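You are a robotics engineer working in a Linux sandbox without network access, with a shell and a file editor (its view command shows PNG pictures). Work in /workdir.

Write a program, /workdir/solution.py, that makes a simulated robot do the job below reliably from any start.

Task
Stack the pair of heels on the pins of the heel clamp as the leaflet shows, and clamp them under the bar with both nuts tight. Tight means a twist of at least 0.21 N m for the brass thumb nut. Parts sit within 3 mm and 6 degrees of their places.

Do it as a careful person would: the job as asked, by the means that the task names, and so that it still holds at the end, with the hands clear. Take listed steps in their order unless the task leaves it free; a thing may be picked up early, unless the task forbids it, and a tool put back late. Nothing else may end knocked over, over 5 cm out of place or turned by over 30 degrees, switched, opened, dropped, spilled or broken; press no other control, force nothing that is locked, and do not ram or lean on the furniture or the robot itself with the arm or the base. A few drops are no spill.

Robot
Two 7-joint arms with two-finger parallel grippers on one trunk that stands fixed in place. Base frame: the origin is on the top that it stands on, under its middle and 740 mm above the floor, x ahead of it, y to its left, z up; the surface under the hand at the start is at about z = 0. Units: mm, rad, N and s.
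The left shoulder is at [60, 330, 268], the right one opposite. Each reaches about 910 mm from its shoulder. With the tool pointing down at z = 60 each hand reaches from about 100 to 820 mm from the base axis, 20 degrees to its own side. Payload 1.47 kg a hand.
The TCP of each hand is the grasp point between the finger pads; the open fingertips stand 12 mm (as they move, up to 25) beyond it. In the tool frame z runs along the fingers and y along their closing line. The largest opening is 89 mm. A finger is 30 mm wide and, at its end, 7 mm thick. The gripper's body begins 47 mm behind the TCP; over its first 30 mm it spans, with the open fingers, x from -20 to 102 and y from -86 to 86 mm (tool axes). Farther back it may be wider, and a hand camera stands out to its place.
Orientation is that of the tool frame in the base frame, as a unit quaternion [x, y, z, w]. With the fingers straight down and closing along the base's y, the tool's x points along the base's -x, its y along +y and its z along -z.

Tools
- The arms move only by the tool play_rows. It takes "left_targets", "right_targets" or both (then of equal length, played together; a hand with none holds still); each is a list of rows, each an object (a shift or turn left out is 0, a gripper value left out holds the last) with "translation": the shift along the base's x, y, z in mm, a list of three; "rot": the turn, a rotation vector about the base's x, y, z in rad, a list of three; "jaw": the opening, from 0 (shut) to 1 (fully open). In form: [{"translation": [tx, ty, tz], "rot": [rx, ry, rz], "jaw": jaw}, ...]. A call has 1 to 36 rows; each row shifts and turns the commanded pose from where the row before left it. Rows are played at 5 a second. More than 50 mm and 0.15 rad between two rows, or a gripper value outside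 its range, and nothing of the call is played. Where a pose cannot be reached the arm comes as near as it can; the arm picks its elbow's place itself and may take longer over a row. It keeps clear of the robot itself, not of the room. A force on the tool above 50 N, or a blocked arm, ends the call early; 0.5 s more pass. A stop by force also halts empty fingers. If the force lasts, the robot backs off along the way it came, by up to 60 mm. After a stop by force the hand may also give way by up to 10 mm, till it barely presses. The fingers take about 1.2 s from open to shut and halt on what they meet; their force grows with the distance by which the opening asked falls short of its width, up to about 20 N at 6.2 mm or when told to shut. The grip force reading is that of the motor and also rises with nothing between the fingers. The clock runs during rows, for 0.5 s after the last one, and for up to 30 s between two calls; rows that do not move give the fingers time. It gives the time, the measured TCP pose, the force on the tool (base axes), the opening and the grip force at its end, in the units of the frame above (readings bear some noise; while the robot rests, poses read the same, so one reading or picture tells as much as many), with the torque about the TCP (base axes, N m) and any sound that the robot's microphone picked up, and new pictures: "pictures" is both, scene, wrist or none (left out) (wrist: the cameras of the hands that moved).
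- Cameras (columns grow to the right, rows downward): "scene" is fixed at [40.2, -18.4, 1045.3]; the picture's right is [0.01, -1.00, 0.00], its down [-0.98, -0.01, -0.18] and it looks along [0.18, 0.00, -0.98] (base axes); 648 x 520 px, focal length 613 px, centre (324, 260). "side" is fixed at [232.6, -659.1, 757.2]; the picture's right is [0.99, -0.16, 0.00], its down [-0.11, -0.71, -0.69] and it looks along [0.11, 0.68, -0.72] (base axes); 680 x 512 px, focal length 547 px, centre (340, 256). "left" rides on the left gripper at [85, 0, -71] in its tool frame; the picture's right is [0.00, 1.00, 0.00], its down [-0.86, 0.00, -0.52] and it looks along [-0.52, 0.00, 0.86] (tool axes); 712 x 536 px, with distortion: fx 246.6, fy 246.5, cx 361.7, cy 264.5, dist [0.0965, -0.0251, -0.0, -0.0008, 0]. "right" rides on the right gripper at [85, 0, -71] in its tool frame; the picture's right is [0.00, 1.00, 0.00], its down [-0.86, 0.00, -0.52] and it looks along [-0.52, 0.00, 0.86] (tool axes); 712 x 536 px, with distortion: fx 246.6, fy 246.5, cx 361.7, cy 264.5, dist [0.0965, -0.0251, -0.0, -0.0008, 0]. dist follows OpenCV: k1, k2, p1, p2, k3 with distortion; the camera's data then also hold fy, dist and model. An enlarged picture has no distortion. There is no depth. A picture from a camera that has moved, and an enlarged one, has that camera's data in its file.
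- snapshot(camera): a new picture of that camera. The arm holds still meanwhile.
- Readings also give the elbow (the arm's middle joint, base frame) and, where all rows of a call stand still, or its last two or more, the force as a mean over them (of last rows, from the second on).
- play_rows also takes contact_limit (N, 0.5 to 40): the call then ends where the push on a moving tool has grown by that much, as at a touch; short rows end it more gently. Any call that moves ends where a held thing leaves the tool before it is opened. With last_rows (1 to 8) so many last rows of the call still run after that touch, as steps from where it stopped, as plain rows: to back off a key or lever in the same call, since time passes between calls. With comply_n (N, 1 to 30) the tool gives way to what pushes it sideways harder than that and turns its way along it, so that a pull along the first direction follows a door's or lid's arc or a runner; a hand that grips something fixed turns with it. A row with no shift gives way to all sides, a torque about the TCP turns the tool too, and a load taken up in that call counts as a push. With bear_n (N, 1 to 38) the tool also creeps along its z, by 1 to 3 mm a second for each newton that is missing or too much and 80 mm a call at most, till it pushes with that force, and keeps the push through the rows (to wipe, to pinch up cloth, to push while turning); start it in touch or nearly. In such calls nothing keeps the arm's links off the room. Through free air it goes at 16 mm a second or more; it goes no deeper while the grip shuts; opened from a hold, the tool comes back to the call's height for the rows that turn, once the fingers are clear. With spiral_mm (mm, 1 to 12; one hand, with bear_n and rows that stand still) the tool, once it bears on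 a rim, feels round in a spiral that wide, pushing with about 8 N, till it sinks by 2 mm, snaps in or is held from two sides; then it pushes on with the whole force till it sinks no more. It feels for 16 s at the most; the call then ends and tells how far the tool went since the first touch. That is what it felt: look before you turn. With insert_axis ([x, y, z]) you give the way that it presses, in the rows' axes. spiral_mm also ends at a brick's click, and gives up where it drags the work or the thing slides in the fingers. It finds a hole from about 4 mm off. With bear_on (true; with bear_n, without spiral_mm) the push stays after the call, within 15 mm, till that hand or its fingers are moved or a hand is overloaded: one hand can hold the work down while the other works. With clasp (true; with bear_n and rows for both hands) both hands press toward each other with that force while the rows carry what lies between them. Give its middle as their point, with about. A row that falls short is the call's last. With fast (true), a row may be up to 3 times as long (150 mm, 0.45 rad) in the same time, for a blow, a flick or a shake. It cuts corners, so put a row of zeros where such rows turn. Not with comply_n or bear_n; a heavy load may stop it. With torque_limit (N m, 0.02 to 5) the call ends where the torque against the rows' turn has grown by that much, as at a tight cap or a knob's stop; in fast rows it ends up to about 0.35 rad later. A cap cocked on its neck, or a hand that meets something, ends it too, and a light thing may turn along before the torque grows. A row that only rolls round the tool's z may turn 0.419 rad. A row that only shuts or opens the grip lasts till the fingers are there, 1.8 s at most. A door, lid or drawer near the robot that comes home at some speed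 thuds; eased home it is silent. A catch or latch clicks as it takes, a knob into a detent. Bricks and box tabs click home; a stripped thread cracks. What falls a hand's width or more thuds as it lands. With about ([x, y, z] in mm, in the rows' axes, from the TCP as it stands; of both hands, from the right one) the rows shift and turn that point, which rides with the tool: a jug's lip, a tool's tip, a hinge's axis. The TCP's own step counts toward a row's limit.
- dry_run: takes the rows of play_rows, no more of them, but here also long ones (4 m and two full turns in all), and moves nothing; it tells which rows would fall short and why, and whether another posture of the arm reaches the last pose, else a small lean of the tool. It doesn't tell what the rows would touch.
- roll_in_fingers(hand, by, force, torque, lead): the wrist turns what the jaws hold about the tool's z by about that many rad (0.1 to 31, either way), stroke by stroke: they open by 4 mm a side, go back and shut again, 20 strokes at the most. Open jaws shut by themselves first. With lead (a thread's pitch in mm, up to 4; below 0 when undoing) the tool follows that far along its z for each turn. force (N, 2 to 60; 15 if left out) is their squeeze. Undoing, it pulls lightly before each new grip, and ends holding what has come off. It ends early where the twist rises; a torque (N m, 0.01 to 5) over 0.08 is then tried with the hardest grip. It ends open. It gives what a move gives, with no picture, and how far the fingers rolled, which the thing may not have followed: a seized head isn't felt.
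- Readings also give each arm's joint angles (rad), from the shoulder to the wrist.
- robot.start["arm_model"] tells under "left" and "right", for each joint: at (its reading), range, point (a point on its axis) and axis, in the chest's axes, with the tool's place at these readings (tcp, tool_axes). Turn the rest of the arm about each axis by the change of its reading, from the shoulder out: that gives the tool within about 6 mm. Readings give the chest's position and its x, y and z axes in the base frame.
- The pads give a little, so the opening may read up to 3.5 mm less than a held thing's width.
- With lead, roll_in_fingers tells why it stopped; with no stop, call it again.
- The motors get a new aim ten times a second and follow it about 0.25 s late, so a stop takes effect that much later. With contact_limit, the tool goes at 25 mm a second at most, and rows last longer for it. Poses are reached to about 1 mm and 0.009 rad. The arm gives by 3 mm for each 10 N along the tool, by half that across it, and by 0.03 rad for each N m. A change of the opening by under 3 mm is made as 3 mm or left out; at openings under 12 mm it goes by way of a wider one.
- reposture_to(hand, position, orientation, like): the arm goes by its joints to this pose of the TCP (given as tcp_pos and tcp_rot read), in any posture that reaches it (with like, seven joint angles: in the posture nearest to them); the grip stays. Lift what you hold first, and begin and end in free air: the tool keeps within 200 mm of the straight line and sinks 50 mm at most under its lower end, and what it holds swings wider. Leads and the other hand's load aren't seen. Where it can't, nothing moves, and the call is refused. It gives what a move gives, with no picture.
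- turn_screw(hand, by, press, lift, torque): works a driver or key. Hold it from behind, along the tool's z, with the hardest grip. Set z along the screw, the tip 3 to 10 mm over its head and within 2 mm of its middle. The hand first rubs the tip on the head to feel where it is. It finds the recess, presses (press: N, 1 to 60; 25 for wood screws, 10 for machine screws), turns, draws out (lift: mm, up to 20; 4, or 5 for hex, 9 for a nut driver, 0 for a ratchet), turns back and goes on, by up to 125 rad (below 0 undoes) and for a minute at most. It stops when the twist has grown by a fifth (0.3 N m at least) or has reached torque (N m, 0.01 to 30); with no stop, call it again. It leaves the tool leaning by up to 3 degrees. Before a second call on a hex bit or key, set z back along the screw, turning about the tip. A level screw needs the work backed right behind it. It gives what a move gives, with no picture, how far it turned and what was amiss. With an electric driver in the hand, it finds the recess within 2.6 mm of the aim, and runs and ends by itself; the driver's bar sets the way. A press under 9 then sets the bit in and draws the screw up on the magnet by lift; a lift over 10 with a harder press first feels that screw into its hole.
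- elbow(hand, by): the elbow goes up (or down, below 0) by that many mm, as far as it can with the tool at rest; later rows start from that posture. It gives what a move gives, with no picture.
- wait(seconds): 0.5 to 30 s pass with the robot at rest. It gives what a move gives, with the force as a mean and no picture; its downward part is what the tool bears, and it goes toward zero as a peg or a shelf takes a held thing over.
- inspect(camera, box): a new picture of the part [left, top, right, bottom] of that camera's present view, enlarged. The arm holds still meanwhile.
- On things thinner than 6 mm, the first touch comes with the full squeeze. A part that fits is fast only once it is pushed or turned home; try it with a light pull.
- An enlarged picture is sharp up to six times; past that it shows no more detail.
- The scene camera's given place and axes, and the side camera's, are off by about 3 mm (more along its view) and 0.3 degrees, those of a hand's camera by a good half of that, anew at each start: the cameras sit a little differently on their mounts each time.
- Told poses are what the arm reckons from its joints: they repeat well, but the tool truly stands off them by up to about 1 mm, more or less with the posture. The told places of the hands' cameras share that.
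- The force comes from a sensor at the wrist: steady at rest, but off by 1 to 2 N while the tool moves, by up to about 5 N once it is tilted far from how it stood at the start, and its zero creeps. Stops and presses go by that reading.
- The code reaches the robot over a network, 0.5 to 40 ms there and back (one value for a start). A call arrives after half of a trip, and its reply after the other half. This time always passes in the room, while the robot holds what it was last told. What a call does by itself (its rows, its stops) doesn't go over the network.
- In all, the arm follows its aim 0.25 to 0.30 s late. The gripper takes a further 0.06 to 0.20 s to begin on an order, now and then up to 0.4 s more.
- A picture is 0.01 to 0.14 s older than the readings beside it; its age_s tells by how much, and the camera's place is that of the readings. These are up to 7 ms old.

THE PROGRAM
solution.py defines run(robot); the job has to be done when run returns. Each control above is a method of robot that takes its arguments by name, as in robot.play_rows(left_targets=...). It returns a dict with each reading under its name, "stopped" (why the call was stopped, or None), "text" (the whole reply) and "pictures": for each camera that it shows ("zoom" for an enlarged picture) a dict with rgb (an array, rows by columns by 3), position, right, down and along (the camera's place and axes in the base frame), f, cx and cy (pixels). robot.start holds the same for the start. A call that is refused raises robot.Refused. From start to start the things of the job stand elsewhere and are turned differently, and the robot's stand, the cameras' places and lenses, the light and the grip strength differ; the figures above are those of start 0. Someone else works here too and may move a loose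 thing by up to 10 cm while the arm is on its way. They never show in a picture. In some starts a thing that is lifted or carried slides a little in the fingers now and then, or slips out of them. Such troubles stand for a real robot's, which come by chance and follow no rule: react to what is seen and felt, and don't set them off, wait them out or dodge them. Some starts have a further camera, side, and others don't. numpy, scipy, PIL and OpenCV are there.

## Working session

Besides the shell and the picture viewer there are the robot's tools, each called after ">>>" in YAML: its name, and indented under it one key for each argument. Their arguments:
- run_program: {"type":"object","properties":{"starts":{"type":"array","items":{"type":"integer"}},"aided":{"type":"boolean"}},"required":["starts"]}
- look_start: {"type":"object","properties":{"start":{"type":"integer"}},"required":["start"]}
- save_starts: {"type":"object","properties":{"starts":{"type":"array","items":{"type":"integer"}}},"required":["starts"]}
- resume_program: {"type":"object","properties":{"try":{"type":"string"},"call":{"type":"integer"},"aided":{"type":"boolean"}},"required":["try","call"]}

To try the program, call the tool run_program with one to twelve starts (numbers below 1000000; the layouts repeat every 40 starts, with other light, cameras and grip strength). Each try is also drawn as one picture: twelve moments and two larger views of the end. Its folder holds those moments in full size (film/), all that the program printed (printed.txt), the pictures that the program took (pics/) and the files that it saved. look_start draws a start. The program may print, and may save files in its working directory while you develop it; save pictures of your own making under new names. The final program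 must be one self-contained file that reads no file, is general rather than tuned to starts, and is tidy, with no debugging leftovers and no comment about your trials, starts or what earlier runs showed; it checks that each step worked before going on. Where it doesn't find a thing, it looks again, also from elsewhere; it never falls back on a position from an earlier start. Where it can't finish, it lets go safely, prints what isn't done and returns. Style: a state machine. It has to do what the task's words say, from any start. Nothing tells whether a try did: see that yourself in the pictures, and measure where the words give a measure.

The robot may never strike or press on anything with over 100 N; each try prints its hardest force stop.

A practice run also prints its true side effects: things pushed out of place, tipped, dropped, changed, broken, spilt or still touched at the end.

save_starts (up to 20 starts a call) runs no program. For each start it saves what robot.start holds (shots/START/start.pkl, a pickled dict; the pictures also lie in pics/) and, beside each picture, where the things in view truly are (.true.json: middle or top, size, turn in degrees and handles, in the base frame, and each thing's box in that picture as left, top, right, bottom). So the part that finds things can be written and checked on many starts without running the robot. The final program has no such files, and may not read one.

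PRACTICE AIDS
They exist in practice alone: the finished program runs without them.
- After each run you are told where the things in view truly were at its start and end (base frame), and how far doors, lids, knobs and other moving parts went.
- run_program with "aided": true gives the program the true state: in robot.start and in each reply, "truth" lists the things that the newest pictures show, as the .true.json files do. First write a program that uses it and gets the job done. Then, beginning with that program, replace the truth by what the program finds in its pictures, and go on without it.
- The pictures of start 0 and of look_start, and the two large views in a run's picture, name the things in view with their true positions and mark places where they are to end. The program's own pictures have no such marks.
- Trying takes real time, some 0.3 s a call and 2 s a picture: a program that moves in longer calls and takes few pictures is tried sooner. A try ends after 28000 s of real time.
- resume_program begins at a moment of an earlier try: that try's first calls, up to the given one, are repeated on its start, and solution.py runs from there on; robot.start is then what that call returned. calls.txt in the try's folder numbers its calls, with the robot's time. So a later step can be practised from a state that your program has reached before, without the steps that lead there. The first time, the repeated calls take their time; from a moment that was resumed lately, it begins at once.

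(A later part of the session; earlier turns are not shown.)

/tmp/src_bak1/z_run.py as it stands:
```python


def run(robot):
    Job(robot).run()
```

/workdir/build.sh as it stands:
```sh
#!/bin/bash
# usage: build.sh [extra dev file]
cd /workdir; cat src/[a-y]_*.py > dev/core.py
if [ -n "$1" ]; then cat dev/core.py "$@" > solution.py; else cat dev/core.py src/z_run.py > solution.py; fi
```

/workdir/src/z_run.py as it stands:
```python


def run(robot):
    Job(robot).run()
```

```bash
cd /workdir && cat src/c_arm.py; cat dev/rec.py dev/resume.py dev/st.py dev/sub.py dev/sf.py
```

```text
# --------------------------------------------------------------------------- the arms

# The left arm is the mirror image of the right one, so one chain serves both.
MIRROR = {"left": np.array([1.0, -1.0, 1.0]), "right": np.ones(3)}
SHOULDER = np.array([60.0, -330.0, 268.0])
LINKS = np.array([(0, 0, 0), (0, 0, 0), (0, 0, 0), (52.5, 0, 293), (-77.5, 0, 342.5), (0, 0, 0), (-76, 0, 97)])
FLANGE_TO_TCP = 150.0
FLANGE_TO_TOOL = np.diag([-1.0, -1.0, 1.0])
JOINT_LOW = np.array([-3.054, -2.024, -3.054, -0.052, -3.054, -1.658, -3.054]) + 0.06
JOINT_HIGH = np.array([3.054, 2.059, 3.054, 3.159, 3.054, 3.106, 3.054]) - 0.06

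# Capsules: link (7 is the tool), one end, the other end, radius.
ARM_CAPSULES = (
    (0, (0, 0, -268), (0, 0, -190), 61), (0, (0, 0, -190), (0, 0, -40), 49),
    (0, (-80, -20, -235), (-80, 20, -235), 22), (1, (0, -15, 0), (0, 60, 0), 50),
    (2, (0, 78, 0), (0, 78, 110), 48), (2, (0, 0, 110), (0, 78, 110), 49), (2, (0, 0, 110), (0, 0, 215), 46),
    (3, (0, 0, 215), (52, 0, 293), 47), (3, (52, -10, 293), (52, 28, 293), 48),
    (4, (0, -66, 0), (-77, -66, 85), 46), (4, (-77, -66, 85), (-77, 0, 85), 46), (4, (-77, 0, 85), (-77, 0, 180), 45),
    (5, (0, 0, -165), (0, -62, -85), 38), (5, (0, -62, -85), (0, -62, 0), 38),
    (6, (0, -20, 0), (0, 25, 0), 40), (6, (0, 0, 0), (-76, 0, 0), 40), (6, (-76, 0, -25), (-76, 0, 97), 42),
    (7, (0, -20, -140), (0, -20, -80), 37), (7, (0, 20, -140), (0, 20, -80), 37),
    (7, (-46, 0, -105), (-46, 0, -92), 25), (7, (88, -8, -78), (88, 8, -78), 21),
    (7, (35, 0, -120), (85, 0, -85), 8), (7, (0, -75, -52), (0, 75, -52), 13), (7, (0, -42, 2), (0, 42, 2), 16),
)
TRUNK_CAPSULES = (((0, 0, 0), (0, 0, 42), 52), ((-120, 13, 97), (64, 13, 97), 17), ((-120, -13, 97), (64, -13, 97), 17),
                  ((0, 0, 105), (-220, 0, 950), 27), ((-230, -60, 1000), (-230, 60, 1000), 110))
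CAPSULE_LINK, CAPSULE_A, CAPSULE_B, CAPSULE_R = (np.array(column) for column in zip(*ARM_CAPSULES))
TRUNK_A, TRUNK_B, TRUNK_R = (np.array(column, float) for column in zip(*TRUNK_CAPSULES))
SELF_PAIRS = np.nonzero(CAPSULE_LINK[None] - CAPSULE_LINK[:, None] >= np.where(CAPSULE_LINK < 4, 4, 3))
LEAST_GAP = 8.0
TRAVEL_HEIGHT = 84.0    # fingers and loads travel above everything on the bench


def joint_turn(angles, joint):
    """Rotation matrices of a joint: the even ones turn about z, the odd ones about y."""
    i, j = (2, 0) if joint % 2 else (0, 1)
    matrices = np.tile(np.eye(3), np.shape(angles) + (1, 1))
    matrices[..., i, i] = matrices[..., j, j] = np.cos(angles)
    matrices[..., j, i] = np.sin(angles)
    matrices[..., i, j] = -np.sin(angles)
    return matrices


def link_frames(joints):
    """Origins and axes of the right arm's base, its links 1 to 6 and its tool."""
    joints = np.asarray(joints, float)
    origins = [np.broadcast_to(SHOULDER, joints.shape[:-1] + (3,))]
    axes = [np.broadcast_to(np.eye(3), joints.shape[:-1] + (3, 3))]
    for joint, link in enumerate(LINKS):
        origins.append(origins[-1] + axes[-1] @ link)
        axes.append(axes[-1] @ joint_turn(joints[..., joint], joint))
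    origins[7] = origins[7] + FLANGE_TO_TCP * axes[7][..., 2]
    axes[7] = axes[7] @ FLANGE_TO_TOOL
    return np.stack(origins, -2), np.stack(axes, -3)


def mirrored(hand, frame):
    signs = np.r_[MIRROR[hand], 1.0]
    return frame * np.outer(signs, signs)


def tool_pose(hand, joints):
    origins, axes = link_frames(joints)
    return mirrored(hand, pose(origins[7], axes[7]))


def arm_capsules(hand, joints):
    origins, axes = link_frames(joints)
    origins, axes = origins[..., CAPSULE_LINK, :], axes[..., CAPSULE_LINK, :, :]
    return [(origins + (axes @ ends[..., None])[..., 0]) * MIRROR[hand] for ends in (CAPSULE_A, CAPSULE_B)]


def postures(hand, tool):
    """The elbow-up postures that reach a tool pose, sampled over the last joint's angle."""
    tool = mirrored(hand, tool)
    q7, bend, flip = (grid.ravel() for grid in np.meshgrid(np.arange(-2.99, 2.99, 0.006), (1, -1), (1, -1)))
    wrist_axes = tool[:3, :3] @ FLANGE_TO_TOOL @ joint_turn(-q7, 6)
    reach = tool[:3, 3] - FLANGE_TO_TCP * tool[:3, 2] - wrist_axes @ LINKS[6] - SHOULDER
    line, upper, fore = unit(reach), norm(LINKS[3]), norm(LINKS[4])
    with np.errstate(invalid="ignore", divide="ignore"):
        q4 = (np.arccos((norm(reach) ** 2 - upper ** 2 - fore ** 2) / (2 * upper * fore))
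              + np.arctan2(LINKS[3, 0], LINKS[3, 2]) - np.arctan2(LINKS[4, 0], LINKS[4, 2]))
        in_plane = LINKS[3] + joint_turn(q4, 3) @ LINKS[4]
        slope = np.arctan2(in_plane[:, 0], in_plane[:, 2])
        # The arm's plane swivels about the line to the wrist till the forearm is square to joint 6.
        share = (line * wrist_axes[:, :, 1]).sum(1)
        across = wrist_axes[:, :, 1] - share[:, None] * line
        cosine = -share / norm(across) / np.tan(q4 - slope)
        sine = bend * np.sqrt(1 - cosine ** 2)
        square = cosine[:, None] * unit(across) + sine[:, None] * np.cross(line, unit(across))
        y3 = np.cross(line, square)
        z3 = np.cos(slope)[:, None] * line - np.sin(slope)[:, None] * square
        upper_axes = np.stack([np.cross(y3, z3), y3, z3], -1)
        rest = np.swapaxes(upper_axes @ joint_turn(q4, 3), 1, 2) @ wrist_axes
        joints = np.column_stack([
            np.arctan2(flip * z3[:, 1], flip * z3[:, 0]), flip * np.arccos(np.clip(z3[:, 2], -1, 1)),
            np.arctan2(flip * y3[:, 2], -flip * upper_axes[:, 2, 0]), q4,
            np.arctan2(-rest[:, 0, 1], rest[:, 1, 1]), np.arctan2(-rest[:, 2, 0], rest[:, 2, 2]), q7])
        elbow_up = ((upper_axes @ LINKS[3])[:, 2] > 70) & (np.abs(y3[:, 2]) < 0.62)
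        return joints[elbow_up & in_range(joints)]


def in_range(joints):
    return ((joints > JOINT_LOW) & (joints < JOINT_HIGH)).all(-1)


def awkwardness(joints):
    """A cost that favours an upright arm plane and joints far from their ends."""
    swivel = link_frames(joints)[1][..., 3, 2, 1]
    room = np.minimum(joints - JOINT_LOW, JOINT_HIGH - joints)
    return (4 * swivel ** 2 + 0.25 * joints[..., 2] ** 2 + 0.1 * np.abs(joints[..., 4])
            + 6 * (np.maximum(0.35 - room, 0) ** 2).sum(-1) + 3 * np.maximum(0.8 - joints[..., 3], 0))


def follow(hand, joints, tool):
    """The postures that reach a nearby tool pose by the least change from the given ones."""
    tool = mirrored(hand, tool)
    joints = np.array(joints, float)
    for _ in range(4):
        origins, axes = link_frames(joints)
        spins = np.stack([axes[:, joint + 1, :, 1 if joint % 2 else 2] for joint in range(7)], 1)
        jacobian = np.concatenate([np.cross(spins, origins[:, 7:] - origins[:, 1:]) / 300, spins], 2)
        turn = Rotation.from_matrix(tool[:3, :3] @ np.swapaxes(axes[:, 7], 1, 2)).as_rotvec()
        error = np.column_stack([(tool[:3, 3] - origins[:, 7]) / 300, turn])
        square = np.swapaxes(jacobian, 1, 2) @ jacobian + 1e-4 * np.eye(6)
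        joints += (jacobian @ np.linalg.solve(square, error[..., None]))[..., 0]
    return joints, norm(error) < 0.003


def between(start, end, step=25.0, turn_step=0.2, about=np.zeros(3)):
    """Poses from start (left out) to end, along which a point of the tool runs straight."""
    shift = apply(end, about) - apply(start, about)
    turn = rotation_vector(end @ inverse(start))
    count = int(max(1, np.ceil(norm(shift) / step), np.ceil(norm(turn) / turn_step)))
    return [shifted(turned(start, turn * k / count, apply(start, about)), shift * k / count)
            for k in range(1, count + 1)]


@dataclass
class Room:
    """What the arms have to keep clear of."""
    low: np.ndarray = field(default_factory=lambda: np.array([-330.0, -900.0, 28.0]))
    high: np.ndarray = field(default_factory=lambda: np.array([565.0, 540.0, 900.0]))
    solids: list = field(default_factory=list)
    refused: dict = field(default_factory=lambda: {hand: [] for hand in HANDS})     # postures, by hand

    def take_in(self, points, margin):
        """Widen the room to the left, to places that are known to be free."""
        self.high[1] = max(self.high[1], points[:, 1].max() + margin)


@dataclass
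class Run:
    """A way of running through some poses: its cost and its first and last postures."""
    cost: float
    first: np.ndarray
    last: np.ndarray


def crowding(gaps):
    return np.maximum(30 - gaps, 0) / 15 + 99 * (gaps < LEAST_GAP)


class Planner:
    """Postures and routes for one arm, with the other arm at rest."""

    def __init__(self, hand, room, other_joints, load=np.zeros((0, 3))):
        """load: points of what the hand holds, in the tool frame."""
        self.hand, self.room = hand, room
        ends = arm_capsules(OTHER[hand], other_joints)
        self.fixed = (np.vstack([ends[0], TRUNK_A]), np.vstack([ends[1], TRUNK_B]),
                      np.r_[CAPSULE_R + np.where(CAPSULE_LINK < 2, 0, 20), TRUNK_R + 3])
        self.tips = box_points((-15, -52, 0), (15, 52, 25))
        self.load = load

    def clearance(self, joints, travelling=False):
        """The least gap to the robot itself and to the room, for each posture."""
        a, b = arm_capsules(self.hand, joints)
        i, j = SELF_PAIRS
        gaps = [(segment_distance(a[:, i], b[:, i], a[:, j], b[:, j]) - CAPSULE_R[i] - CAPSULE_R[j]).min(1)]
        moving = CAPSULE_LINK > 1
        a_moving, b_moving, radii = a[:, moving], b[:, moving], CAPSULE_R[moving]
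        to_fixed = segment_distance(a_moving[:, :, None], b_moving[:, :, None], *self.fixed[:2])
        gaps.append((to_fixed - radii[:, None] - self.fixed[2]).min((1, 2)))
        body = slice(None, None if travelling else -1)
        points = np.concatenate([a_moving[:, body], b_moving[:, body], (a_moving + b_moving)[:, body] / 2], 1)
        radii = np.tile(radii[body], 3)
        inside = np.minimum(points - self.room.low, self.room.high - points).min(2)
        gaps.append((inside - radii).min(1) + 8)
        gaps += [(solid.gap(points) - radii).min(1) for solid in self.room.solids]
        gaps += [100 * np.abs(joints - posture).max(1) for posture in self.room.refused[self.hand]]
        origins, axes = link_frames(joints)
        carried = np.vstack([self.tips, self.load])
        carried = ((carried * MIRROR[self.hand]) @ np.swapaxes(axes[:, 7], 1, 2) + origins[:, 7:]) * MIRROR[self.hand]
        if travelling:
            gaps.append(carried[..., 2].min(1) - TRAVEL_HEIGHT + 8)
            gaps += [solid.gap(carried).min(1) for solid in self.room.solids]
        if len(self.load):
            own, load = CAPSULE_LINK < 4, carried[:, len(self.tips):, None]
            gaps.append((segment_distance(load, load, a[:, None, own], b[:, None, own]) - CAPSULE_R[own]).min((1, 2)))
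            gaps.append((segment_distance(load, load, *self.fixed[:2]) - self.fixed[2]).min((1, 2)))
        return np.min(gaps, 0)

    def runs(self, poses, near=None):
        """The best ways of running through poses, each a small step from the one before.

        Gives their costs, their postures at each pose, and their least gaps up to each pose."""
        joints = postures(self.hand, poses[0])
        costs = awkwardness(joints)
        if near is not None:
            costs = costs + 0.15 * np.abs(joints - near).max(1) + 0.02 * np.abs(joints - near).sum(1)
        order = np.argsort(costs)
        kept = order[np.sort(np.unique(np.round(joints[order] / 0.3), axis=0, return_index=True)[1])][:60]
        if not len(kept):
            return costs, np.zeros((0, len(poses), 7)), np.zeros((0, len(poses)))
        gaps = self.clearance(joints[kept])
        best = np.argsort(costs[kept] + crowding(gaps))[:10]
        ways, gaps = [joints[kept][best]], [gaps[best]]
        for step in poses[1:]:
            joints, reached = follow(self.hand, ways[-1], step) if gaps[-1].max() >= LEAST_GAP else (ways[-1], False)
            ways.append(joints)
            fine = reached & in_range(joints)
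            gaps.append(np.where(fine, np.minimum(gaps[-1], self.clearance(joints) if fine.any() else 0), 0))
        return costs[kept][best], np.stack(ways, 1), np.stack(gaps, 1)

    def run(self, poses, near=None):
        """The best way through poses in straight lines, or None where there is none."""
        steps = poses[:1] + [step for one, two in zip(poses, poses[1:]) for step in between(one, two, 35, 0.25)]
        costs, ways, gaps = self.runs(steps, near)
        if not (gaps[:, -1] >= LEAST_GAP).any():
            return None
        costs = costs + crowding(gaps[:, -1])
        return Run(costs.min(), ways[costs.argmin(), 0], ways[costs.argmin(), -1])

    def is_free(self, start, end, least):
        """Whether the straight way in joint space is clear; least(posture) gives the gap needed."""
        joints = np.linspace(start, end, int(np.abs(end - start).max() / 0.05) + 2)
        return bool((self.clearance(joints, travelling=True) >= least(joints)).all())

    def route(self, start, goal):
        """Postures through which the arm gets from start to goal, or None."""
        ends = np.array([start, goal])
        end_gaps = self.clearance(ends, travelling=True)
        if end_gaps[1] < 0:
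            return None

        def least(joints):
            away = np.abs(joints[:, None] - ends).max(2)
            return np.minimum((np.minimum(end_gaps, 9) - 2 + 25 * np.maximum(away - 0.25, 0)).min(1), 18)

        if self.is_free(start, goal, least):
            return [goal]
        random = np.random.default_rng(0)
        trees = [[(start, None)], [(goal, None)]]
        for attempt in range(500):
            spread = np.array([0.5, 0.3, 0.3, 0.4, 0.5, 0.4, 1.0]) * (0.3 + attempt / 200)
            via = start + (goal - start) * random.uniform(0, 1, 7) ** random.choice([0.3, 1, 3])
            via = np.clip(via + spread * random.normal(size=7), JOINT_LOW, JOINT_HIGH)
            if self.clearance(via[None], travelling=True)[0] < 22:
                continue
            nearest = [min(tree, key=lambda node: norm(node[0] - via)) for tree in trees]
            joined = [self.is_free(node[0], via, least) for node in nearest]
            if all(joined):
                way = ancestors(nearest[0])[::-1] + [via] + ancestors(nearest[1])
                return self.tightened(way, least)[1:]
            for tree, node, free in zip(trees, nearest, joined):
                if free:
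                    tree.append((via, node))
        return None

    def tightened(self, way, least):
        """A route with needless postures dropped and the others drawn toward their neighbours."""
        k = 1
        while k < len(way) - 1:
            if self.is_free(way[k - 1], way[k + 1], least):
                del way[k]
                continue
            for joint, share in itertools.product(range(7), (1.0, 0.5)):
                via = way[k].copy()
                via[joint] += share * ((way[k - 1][joint] + way[k + 1][joint]) / 2 - via[joint])
                if self.is_free(way[k - 1], via, least) and self.is_free(via, way[k + 1], least):
                    way[k] = via
            k += 1
        return way

    def legs(self, start, end):
        """A straight way in joint space, cut so that the tool runs fairly straight on each leg."""
        path = link_frames(np.linspace(start, end, 15))[0][:, 7]
        bulge = segment_distance(path, path, path[0], path[-1]).max()
        if bulge < 110 and path[:, 2].min() > min(path[0, 2], path[-1, 2]) - 25:
            return [end]
        return self.legs(start, (start + end) / 2) + self.legs((start + end) / 2, end)


def ancestors(node):
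    return [] if node is None else [node[0]] + ancestors(node[1])


import pickle as _pk, time as _tm, traceback as _tb
np.set_printoptions(precision=2,suppress=True,linewidth=170)
_LOG=open('log.txt','w')
def P(*a): print(*a,file=_LOG,flush=True)
def show(f): return np.r_[f[:3,3],np.degrees(yaw_of(f)),np.degrees(tilt_of(f))]
_N=[0];_C=[0]
_viewed=Arms.viewed
def _rec(self,camera,picture):
    v=_viewed(self,camera,picture);_N[0]+=1;v.n=_N[0]
    pic=dict(picture);pic['rgb']=cv2.imencode('.png',pic['rgb'])[1]
    _pk.dump(dict(camera=camera,pic=pic,frame=v.frame,solids=[(s.outline,s.bottom,s.top,s.frame) for s in v.solids],capsules=v.capsules,tool=self.tool(camera) if camera in HANDS else None,opening=self.opening(camera) if camera in HANDS else None),open(f'v{v.n:03d}.pkl','wb'))
    return v
Arms.viewed=_rec
_call=Arms.call
def _lcall(self,control,**a):
    try: r=_call(self,control,**a)
    except Setback as e:
        P('   refused',e);raise
    if control!='dry_run':_C[0]+=1
    if control=='inspect':return r
    h=a.get('hand') or ('left' if 'left_targets' in a else 'right')
    if control=='dry_run':
        if 'short' in r['text']:P('   dry',r['text'][:200])
        return r
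    rows=a.get(h+'_targets');R=self.readings
    extra={k:(round(v,3) if isinstance(v,float) else v) for k,v in a.items() if k not in('left_targets','right_targets','hand','position','like','orientation')}
    d=''
    if rows: d=f"n{len(rows)} d{np.sum([x.get('translation',[0,0,0]) for x in rows],0)} r{np.degrees(np.sum([x.get('rot',[0,0,0]) for x in rows],0)).round(1)}"+(f" jaw{rows[-1]['jaw']*89:.0f}" if 'jaw' in rows[-1] else '')
    snd=[l for l in r['text'].split('\n') if not l.startswith(('left_','right_','chest','time_s','truth')) and 'joints allow' not in l]
    P(f"   c{_C[0]} t{R['time_s']} {control[:4]} {h[0]} {d} {extra or ''} -> {R[h+'_tcp_pos']} F{R[h+'_wrist_force']} T{R[h+'_torque']} o{R[h+'_opening']} g{R[h+'_finger_force']}",' | '.join(snd)[:330])
    return r
Arms.call=_lcall
_FITS=[]
def _wrapfit(name):
    f=globals()[name]
    def g(kind,guesses,view,*a,**k):
        r=f(kind,guesses,view,*a,**k);views=[view];P(f'   fit {kind.name} v{[v.n for v in views]} {show(r.frame)} sup{r.support:.2f} seen{r.seen:.2f} moved{r.frame[:3,3]-guesses[0][:3,3]} {np.degrees(apart(r.frame,guesses[0])[1]):.1f}')
        _FITS.append((kind.name,[v.n for v in views],guesses[0],r.frame,r.support));_pk.dump(_FITS,open('fits.pkl','wb'))
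        return r
    globals()[name]=g
_wrapfit('best_fit')
_fit=fit
def fit(shape,guess,view,*a,**k):
    r=_fit(shape,guess,view,*a,**k);views=[view]
    if not any(shape is K.shape for K in (CLAMP,*BOARDS,*PARTS)):
        P(f'   fit {"fingers" if shape is FINGERTIPS else "assembly"} v{[v.n for v in views]} {show(r.frame)} sup{r.support:.2f} seen{r.seen:.2f} moved{r.frame[:3,3]-guess[:3,3]} {np.degrees(apart(r.frame,guess)[1]):.2f}')
        _FITS.append(('fingers' if shape is FINGERTIPS else 'assembly',[v.n for v in views],guess,r.frame,r.support))
    return r
_NAMED={'kind:'+k.name+str(i):k for i,k in enumerate((CLAMP,*BOARDS,*PARTS))}
_NAMED.update({f'seat{i}{j}':s for i,(k,ss) in enumerate(STEPS) for j,s in enumerate(ss)})
_CLASSES={k:v for k,v in globals().items() if isinstance(v,type) and v.__module__==__name__}
class _Pk(_pk.Pickler):
    def persistent_id(s,o):
        if o is s.robot:return 'robot'
        if isinstance(o,type):return 'class:'+o.__name__ if _CLASSES.get(o.__name__) is o else None
        return next((k for k,v in _NAMED.items() if v is o),None)
class _Un(_pk.Unpickler):
    def persistent_load(s,k): return s.robot if k=='robot' else _CLASSES[k[6:]] if k.startswith('class:') else _NAMED[k]
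def _save(job,name):
    for v in job.arms.lenses.values(): v.levels=None
    job.arms.readings.pop('pictures',None)
    with open(f's{_C[0]:04d}_{name}.pkl','wb') as f:
        p=_Pk(f);p.robot=job.arms.robot;p.dump((job,_C[0]))
def restore(robot,data):
    import io,base64
    u=_Un(io.BytesIO(base64.b64decode(data)));u.robot=robot;job,_C[0]=u.load()
    job.arms.room.__dict__.setdefault('refused',{h:[] for h in HANDS})
    job.__dict__.setdefault('turned',0.0)
    job.arms.loads={h:v for h,v in job.arms.loads.items() if v is not None}
    for c,l in list(job.arms.lenses.items()):
        if isinstance(l,tuple):
            v,m=l;v.frame=inverse(m)@pose(v.__dict__.pop('eye'),v.axes.T);v.frame[:3,3]+=job.arms.camera_shifts.get(c,0);job.arms.lenses[c]=v
    return job
STATE_NAMES='prepare survey search choose examine grasp carry align insert check set_down engage run_down turn_back tighten inspect_work recover finish give_up'.split()
def _wrapstate(name):
    f=getattr(Job,name)
    def g(self,*a):
        t=_tm.process_time();p=self.part
        P(f"== {name} c{_C[0]} t{self.arms.readings['time_s']} cpu{t:.0f}",p and p.kind.name,(f'{self.plan.hand} grip{self.plan.grip.cost:.1f} cost{self.plan.cost:.1f}{" ASIDE"*self.aside}' if name=='examine' else ''))
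        try:_save(self,name)
        except Exception as e:P('save failed',e)
        try:return f(self,*a)
        except Setback as e:
            P('!! Setback',e);raise
    g.__name__=name;setattr(Job,name,g)
for _n in STATE_NAMES:
    if hasattr(Job,_n):_wrapstate(_n)
# usage: resume.py RUN CALL [script]  -> builds solution.py that restores the Job saved at that call
import sys,glob,base64,subprocess
run,call=sys.argv[1],int(sys.argv[2])
f=sorted(glob.glob(f'/workdir/runs/{run}/s{call:04d}_*.pkl'),key=lambda p:__import__('os').path.getmtime(p))[-1];state=f.split(f's{call:04d}_')[1][:-4]
body=open(sys.argv[3]).read() if len(sys.argv)>3 else f"def main(job): job.run(job.{state})\n"
open('/tmp/res.py','w').write(f"\n\n{body}\n\ndef run(robot):\n    job=restore(robot,{base64.b64encode(open(f,'rb').read())!r})\n    main(job)\n")
subprocess.run(['/workdir/build.sh','dev/rec.py','/tmp/res.py']);
t=[l for l in open(f'/workdir/runs/{run}/log.txt') if l.startswith(f'== {state} c{call} ')][-1].split()[3][1:]
print(f,state,'calls at that time:',[l.strip() for l in open(f'/workdir/runs/{run}/calls.txt') if l.split()[1]==t])
from vis import *
import core,io
_NAMED={'kind:'+k.name+str(i):k for i,k in enumerate((CLAMP,*BOARDS,*PARTS))}
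_NAMED.update({f'seat{i}{j}':s for i,(k,ss) in enumerate(STEPS) for j,s in enumerate(ss)})
class _Un(pickle.Unpickler):
    def persistent_load(s,k): return None if k=='robot' else getattr(core,k[6:]) if k.startswith('class:') else _NAMED[k]
def state(run,call,name='*'):
    f=sorted(glob.glob(f'/workdir/runs/{run}/s{call:04d}_{name}.pkl'))[0]
    job=_Un(open(f,'rb')).load()[0]
    job.arms.room.__dict__.setdefault('refused',{h:[] for h in HANDS})
    job.arms.loads={h:v for h,v in job.arms.loads.items() if v is not None}
    return job
def sub(path, old, new):
    s=open(path).read(); assert s.count(old)==1,(path,old,s.count(old)); open(path,'w').write(s.replace(old,new))
from vis import *
# usage: sf.py run cols n1 n2 ...   draws the logged fit on each view
run=sys.argv[1];F=load(f'runs/{run}/fits.pkl');K={k.name:k for k in (CLAMP,*PARTS)};K['assembly']=CLAMP;ims=[]
for n in sys.argv[3:]:
    v=getview(f'runs/{run}/v{int(n):03d}.pkl');im=v.rgb[:,:,::-1].copy()
    for name,ns,g,f,s in F:
        if ns[-1]==int(n) and name in K and not n.startswith('0'): draw(v,K[name].shape,f,im)
    cv2.putText(im,n,(5,25),0,.9,(255,255,0),2);ims.append(im)
c=int(sys.argv[2]);w=min(712,1800//c);mont(ims,'view/a.png',c,w,w*3//4)
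```

```bash
cd /workdir/dev && for f in vis.py tn.py t15.py t17.py t18.py t19.py t8.py; do echo "#### $f"; cat $f; done; ls ../runs | tail -30
```

```text
#### vis.py
import sys;sys.path.insert(0,'/workdir/dev')
from core import *
import pickle,time,glob
from truth import truth
from mont import mont
np.set_printoptions(precision=2,suppress=True,linewidth=170)
def draw(view,shape,frame,im=None,col=(0,255,0),solids=(),scale=1):
    if im is None: im=cv2.resize(np.clip(view.levels[0],0,255).astype(np.uint8)[:,:,::-1].copy(),None,fx=scale,fy=scale,interpolation=cv2.INTER_CUBIC)
    p,t,w=shape.seen_edges(frame,view.eye); ok=view.shows(p,solids)
    for a,b,k in zip(view.project(p-t*.3),view.project(p+t*.3),ok):
        if a[0]>-1000 and b[0]>-1000: cv2.line(im,tuple(np.rint((a*scale-.5)*16).astype(int).tolist()),tuple(np.rint((b*scale-.5)*16).astype(int).tolist()),col if k else (0,0,255),1,cv2.LINE_AA,4)
    return im
def show(f): return np.r_[f[:3,3],np.degrees(yaw_of(f)),np.degrees(tilt_of(f))]
def load(p): return pickle.load(open(p,'rb'))
def getview(path):
    d=load(path);pic=d['pic'];pic['rgb']=cv2.imdecode(pic['rgb'],1)
    v=View(pic,d['frame'] if 'frame' in d else shifted(camera_pose(pic),d['shift']),[Solid(*s) for s in d['solids']],d['capsules']);v.tool=d['tool'];v.camera=d['camera'];v.opening=d['opening'];v.rgb=pic['rgb'];return v
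#### tn.py
from vis import *
import re
def cases(kind):
    for d in sorted(glob.glob('/workdir/runs/022_*')):
        L=open(d+'/log.txt').read();c=np.array(re.search(r'layout.*\[(.*)\]',L).group(1).split(),float)
        for n in re.findall(r'^'+kind+r' (\d+)',L,re.M): yield d.split('start')[1]+':'+n,getview(f'{d}/v{int(n):03d}.pkl'),c
def crop(v,c,f=None,name='',size=200,mm=24):
    H=int(mm/v.pixel_size(c));im=v.rgb[:,:,::-1].copy();x,y=v.project(c).astype(int)
    if f is not None: im=draw(v,NUT.shape,f,im)
    im=cv2.copyMakeBorder(im,H,H,H,H,0)[max(y,0):y+2*H,max(x,0):x+2*H];im=cv2.resize(im,(size,size),interpolation=cv2.INTER_AREA) if im.size else np.zeros((size,size,3),np.uint8)
    cv2.putText(im,name,(2,14),0,.5,(255,255,0),1);return im
if __name__=='__main__':
    ims=[crop(v,c,None,n,150) for n,v,c in cases('zoom')];print(len(ims));mont(ims,'../view/a.png',11,150,150)
#### t15.py
from st import *
from collections import Counter
import os
for run in ('012_start9','012_start22'):
    f=sorted(glob.glob(f'/workdir/runs/{run}/s*_choose.pkl'))[-1];job=state(run,int(os.path.basename(f)[1:5]),'choose');b=job.bench;a=job.arms
    print(run,[(t.kind.name,show(t.frame).round(1).tolist()) for t in b.things])
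    for job.part in b.sighted(NUT):
        part=job.part
        if tilt_of(part.frame)<.4:continue
        t=time.time();p=job.plan_aside();print(show(part.frame),part.frame[:3,2],p and (p.hand,p.grip.cost,p.cost,p.opening),time.time()-t)
        sol=b.solids(part);spots=b.free_spots(part)
        for g in righting_grips(part.frame):
            tool=g.tool(part.frame)
            m=next((gap for gap in (14, 10, 7) if hand_is_clear(tool, (g.width, g.width + gap), sol)), None)
            fingers=apply(tool,finger_points(g.width+7))
            L=f'{g.cost:.1f} z{tool[:3,2]} x{tool[:3,0]} held{g.held[:3,3]} m{m} low{fingers[:,2].min():.1f} gap{min(s.gap(fingers,2.5).min() for s in sol):.1f} body{apply(tool,BODY_POINTS)[:,2].min():.0f}'
            for h in HANDS:
                pl=Planner(h,a.room,PARKED)
                r=pl.run([tool @ pose(-HOVER * UP), tool, *departure(part.kind, g, tool)])
                L+=f' {h[0]}'+('+' if r else '-')
                if r:
                    q=plan_placing(a.room,h,NUT,g,resting_goals(part,g,spots),sol,r.last);L+=f'{show(q.goal).round()} c{q.cost:.1f}' if q else 'none'
            print('  ',L)
#### t17.py
from tn import *
import core
from dataclasses import replace
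# axis headings by layout
AX={9:(8.6,90),49:(8.6,90),13:(2,90),19:(83,90),31:(87,90),22:(7,48),62:(7,48),23:(90,47),38:(180,44),78:(180,44),8:(65,46)}
def guesses(s,c):
    hd,tl=np.radians(AX[s])
    for dh in (0,.25,-.25):
      for roll in (0,.17,.35):
        g=pose(matrix=rotation(UP*(hd+dh))@rotation((0,tl,0))@rotation(UP*roll));yield shifted(g,c-apply(g,NUT.middle))
if __name__=='__main__':
  C=[(n,v,c) for n,v,c in cases('zoom') if not n.startswith('59')]
  T={}
  for n,v,c in C:
    r=best_fit(NUT,list(guesses(int(n.split(':')[0]),c)),v,(4,4,4,.1,.1,.15),(),enough=2);T[n]=r.frame
  pickle.dump(T,open('/tmp/nutT.pkl','wb'))
  for hr,hh in ((9,6),(8.5,6),(8,6),(7.5,6),(7,6),(7.5,6.5),(7.5,7),(7.5,5.5),(8,7),(8,6.5)):
    core.HUB_RADIUS,core.HUB_HEIGHT=hr,hh;K=replace(NUT,shape=nut_shape())
    S=[best_fit(K,[T[n]],v,(4,4,4,.1,.1,.15),()).support for n,v,c in C if AX[int(n.split(':')[0])][1]==90]
    print(hr,hh,np.mean(S).round(3),np.min(S).round(2))
#### t18.py
from t17 import *
C=[(n,v,c) for n,v,c in cases('zoom') if not n.startswith('59')]
T={};S={}
for n,v,c in C:
    r=best_fit(NUT,list(guesses(int(n.split(':')[0]),c)),v,(4,4,4,.1,.1,.15),(),enough=2);T[n]=r.frame;S[n]=r.support
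pickle.dump((T,S),open('/tmp/nutT.pkl','wb'))
print(' '.join(f'{n}={S[n]:.2f}' for n in S))
for s in AX:
    F=[T[n] for n in T if n.startswith(f'{s}:')];M=np.array([apply(f,NUT.middle) for f in F]);A=np.array([f[:3,2] for f in F])
    print(s,M.mean(0),M.std(0),A.mean(0),A.std(0))
#### t19.py
from t17 import *
C=[(n,v,c) for n,v,c in cases('zoom') if not n.startswith('59')]
T,S=load('/tmp/nutT.pkl');rng=np.random.default_rng(int(sys.argv[1]));bad=[];t=time.time()
for n,v,c in C:
    m=c+rng.normal(size=3)*(3,3,2)
    r=measured(Sighting(NUT,pose(m-NUT.middle),0),v,())
    d=norm(apply(r.frame,NUT.middle)-apply(T[n],NUT.middle));a=np.degrees(np.arccos(np.clip(r.frame[:3,2]@T[n][:3,2],-1,1)))
    if d>4 or a>6 or r.support<LEAST_SUPPORT: bad.append(f'{n}: d{d:.0f} a{a:.0f} s{r.support:.2f}/{S[n]:.2f}')
print(len(bad),bad,(time.time()-t)/len(C))
#### t8.py
from tw import *
class R: Refused=Exception
def truthframe(k,F,t,boards):
    """rough true pose; tilted parts lean on the nearest board edge"""
    if not t['tilt']: return F
    mid=np.array(t['centre']);tl=np.radians(t['tilt'])
    b=min(boards,key=lambda b:norm(b.middle-mid));loc=apply(inverse(b.frame),mid)[:2];g=np.abs(loc)-b.kind.high[:2];ax=g.argmax();out=b.frame[:3,ax]*np.sign(loc[ax])
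    G=turned(F,np.cross(UP,out)*tl,apply(F,k.middle));return shifted(G,UP*(0.2-k.shape.corners(G)[:,2].min())) if k is not BAR else shifted(F,UP*(8-F[2,3]))
def setup(s):
    W,X=world(s);r=R();r.start=load(f'shots/{s}/start.pkl');J=Job(r);A=J.arms;B=J.bench
    t=[t for n,F,t in X if 'leaf' in n][0];A.room.solids=[leaflet_solid(t['centre'][0]-96.5,t['centre'][1])];B.middle=t['centre'][1]
    for h in HANDS:A.readings[h+'_joint angles']=PARKED
    A.room.take_in(np.array([F[:3,3] for k,F,t in W]),200)
    boards=[Sighting(BOARDS[0 if 'lift' in n else 1],F@flat_pose(0,0,0,np.pi/2),1) for n,F,t in X if 'board' in n]
    B.things=boards+[Sighting(k,truthframe(k,F,t,boards),1) for k,F,t in W];return J
if __name__=='__main__':
  for s in (map(int,sys.argv[2:]) if len(sys.argv)>2 else range(int(sys.argv[1]),40,2)):
    J=setup(s);B=J.bench;A=J.arms;L=f'{s}';t0=time.time()
    for _ in range(16):
        kind,seats=B.next_step()
        if kind is None or not B.sighted(kind):break
        for J.aside,J.part in itertools.product((False,True),B.sighted(kind)):
            J.plan=J.plan_aside() if J.aside else J.plan_mounting()
            if J.plan:break
        p=J.plan
        if not p: L+=f' NONE({kind.name}{J.part.middle.round()})';B.things.remove(J.part);B.mounted.append((kind,seats[0]));continue
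        B.things.remove(J.part)
        pl=plan_placing(A.room,p.hand,kind,p.grip,resting_goals(J.part,p.grip,B.free_spots(J.part)) if J.aside else J.seat_goals(),B.solids(),p.run.last)
        L+=f' {p.hand[0]}{p.grip.cost:.1f}/{p.cost:.1f}'
        if J.aside: L+=f'ASIDE{J.part.middle[:2].round()}>{show(pl.goal).round()}';J.part.frame=levelled(pl.goal,apply(pl.goal,kind.middle));B.things.append(J.part)
        else: B.mounted.append((kind,min(seats,key=lambda seat: apart(B.clamp.frame@seat,pl.goal)[0])))
    print(L,f'({time.time()-t0:.0f}s)',flush=True)
011_start24
012_start11
012_start16
012_start22
012_start24
012_start26
012_start4
012_start7
012_start9
013_start4
014_start24
015_start24
016_start24
017_start24
018_start24
019_start24
020_start24
021_start24
022_start13
022_start19
022_start22
022_start23
022_start31
022_start38
022_start49
022_start59
022_start62
022_start78
022_start8
022_start9
```

```bash
cd /workdir && df -h . | tail -1 && du -sh runs runs/021_start24 runs/012_start24 && ./build.sh dev/rec.py src/z_run.py && python3 -c "import ast;ast.parse(open('solution.py').read())"
```

```text
/dev/vda        252G  3.5G   78G   5% /
1.8G	runs
```

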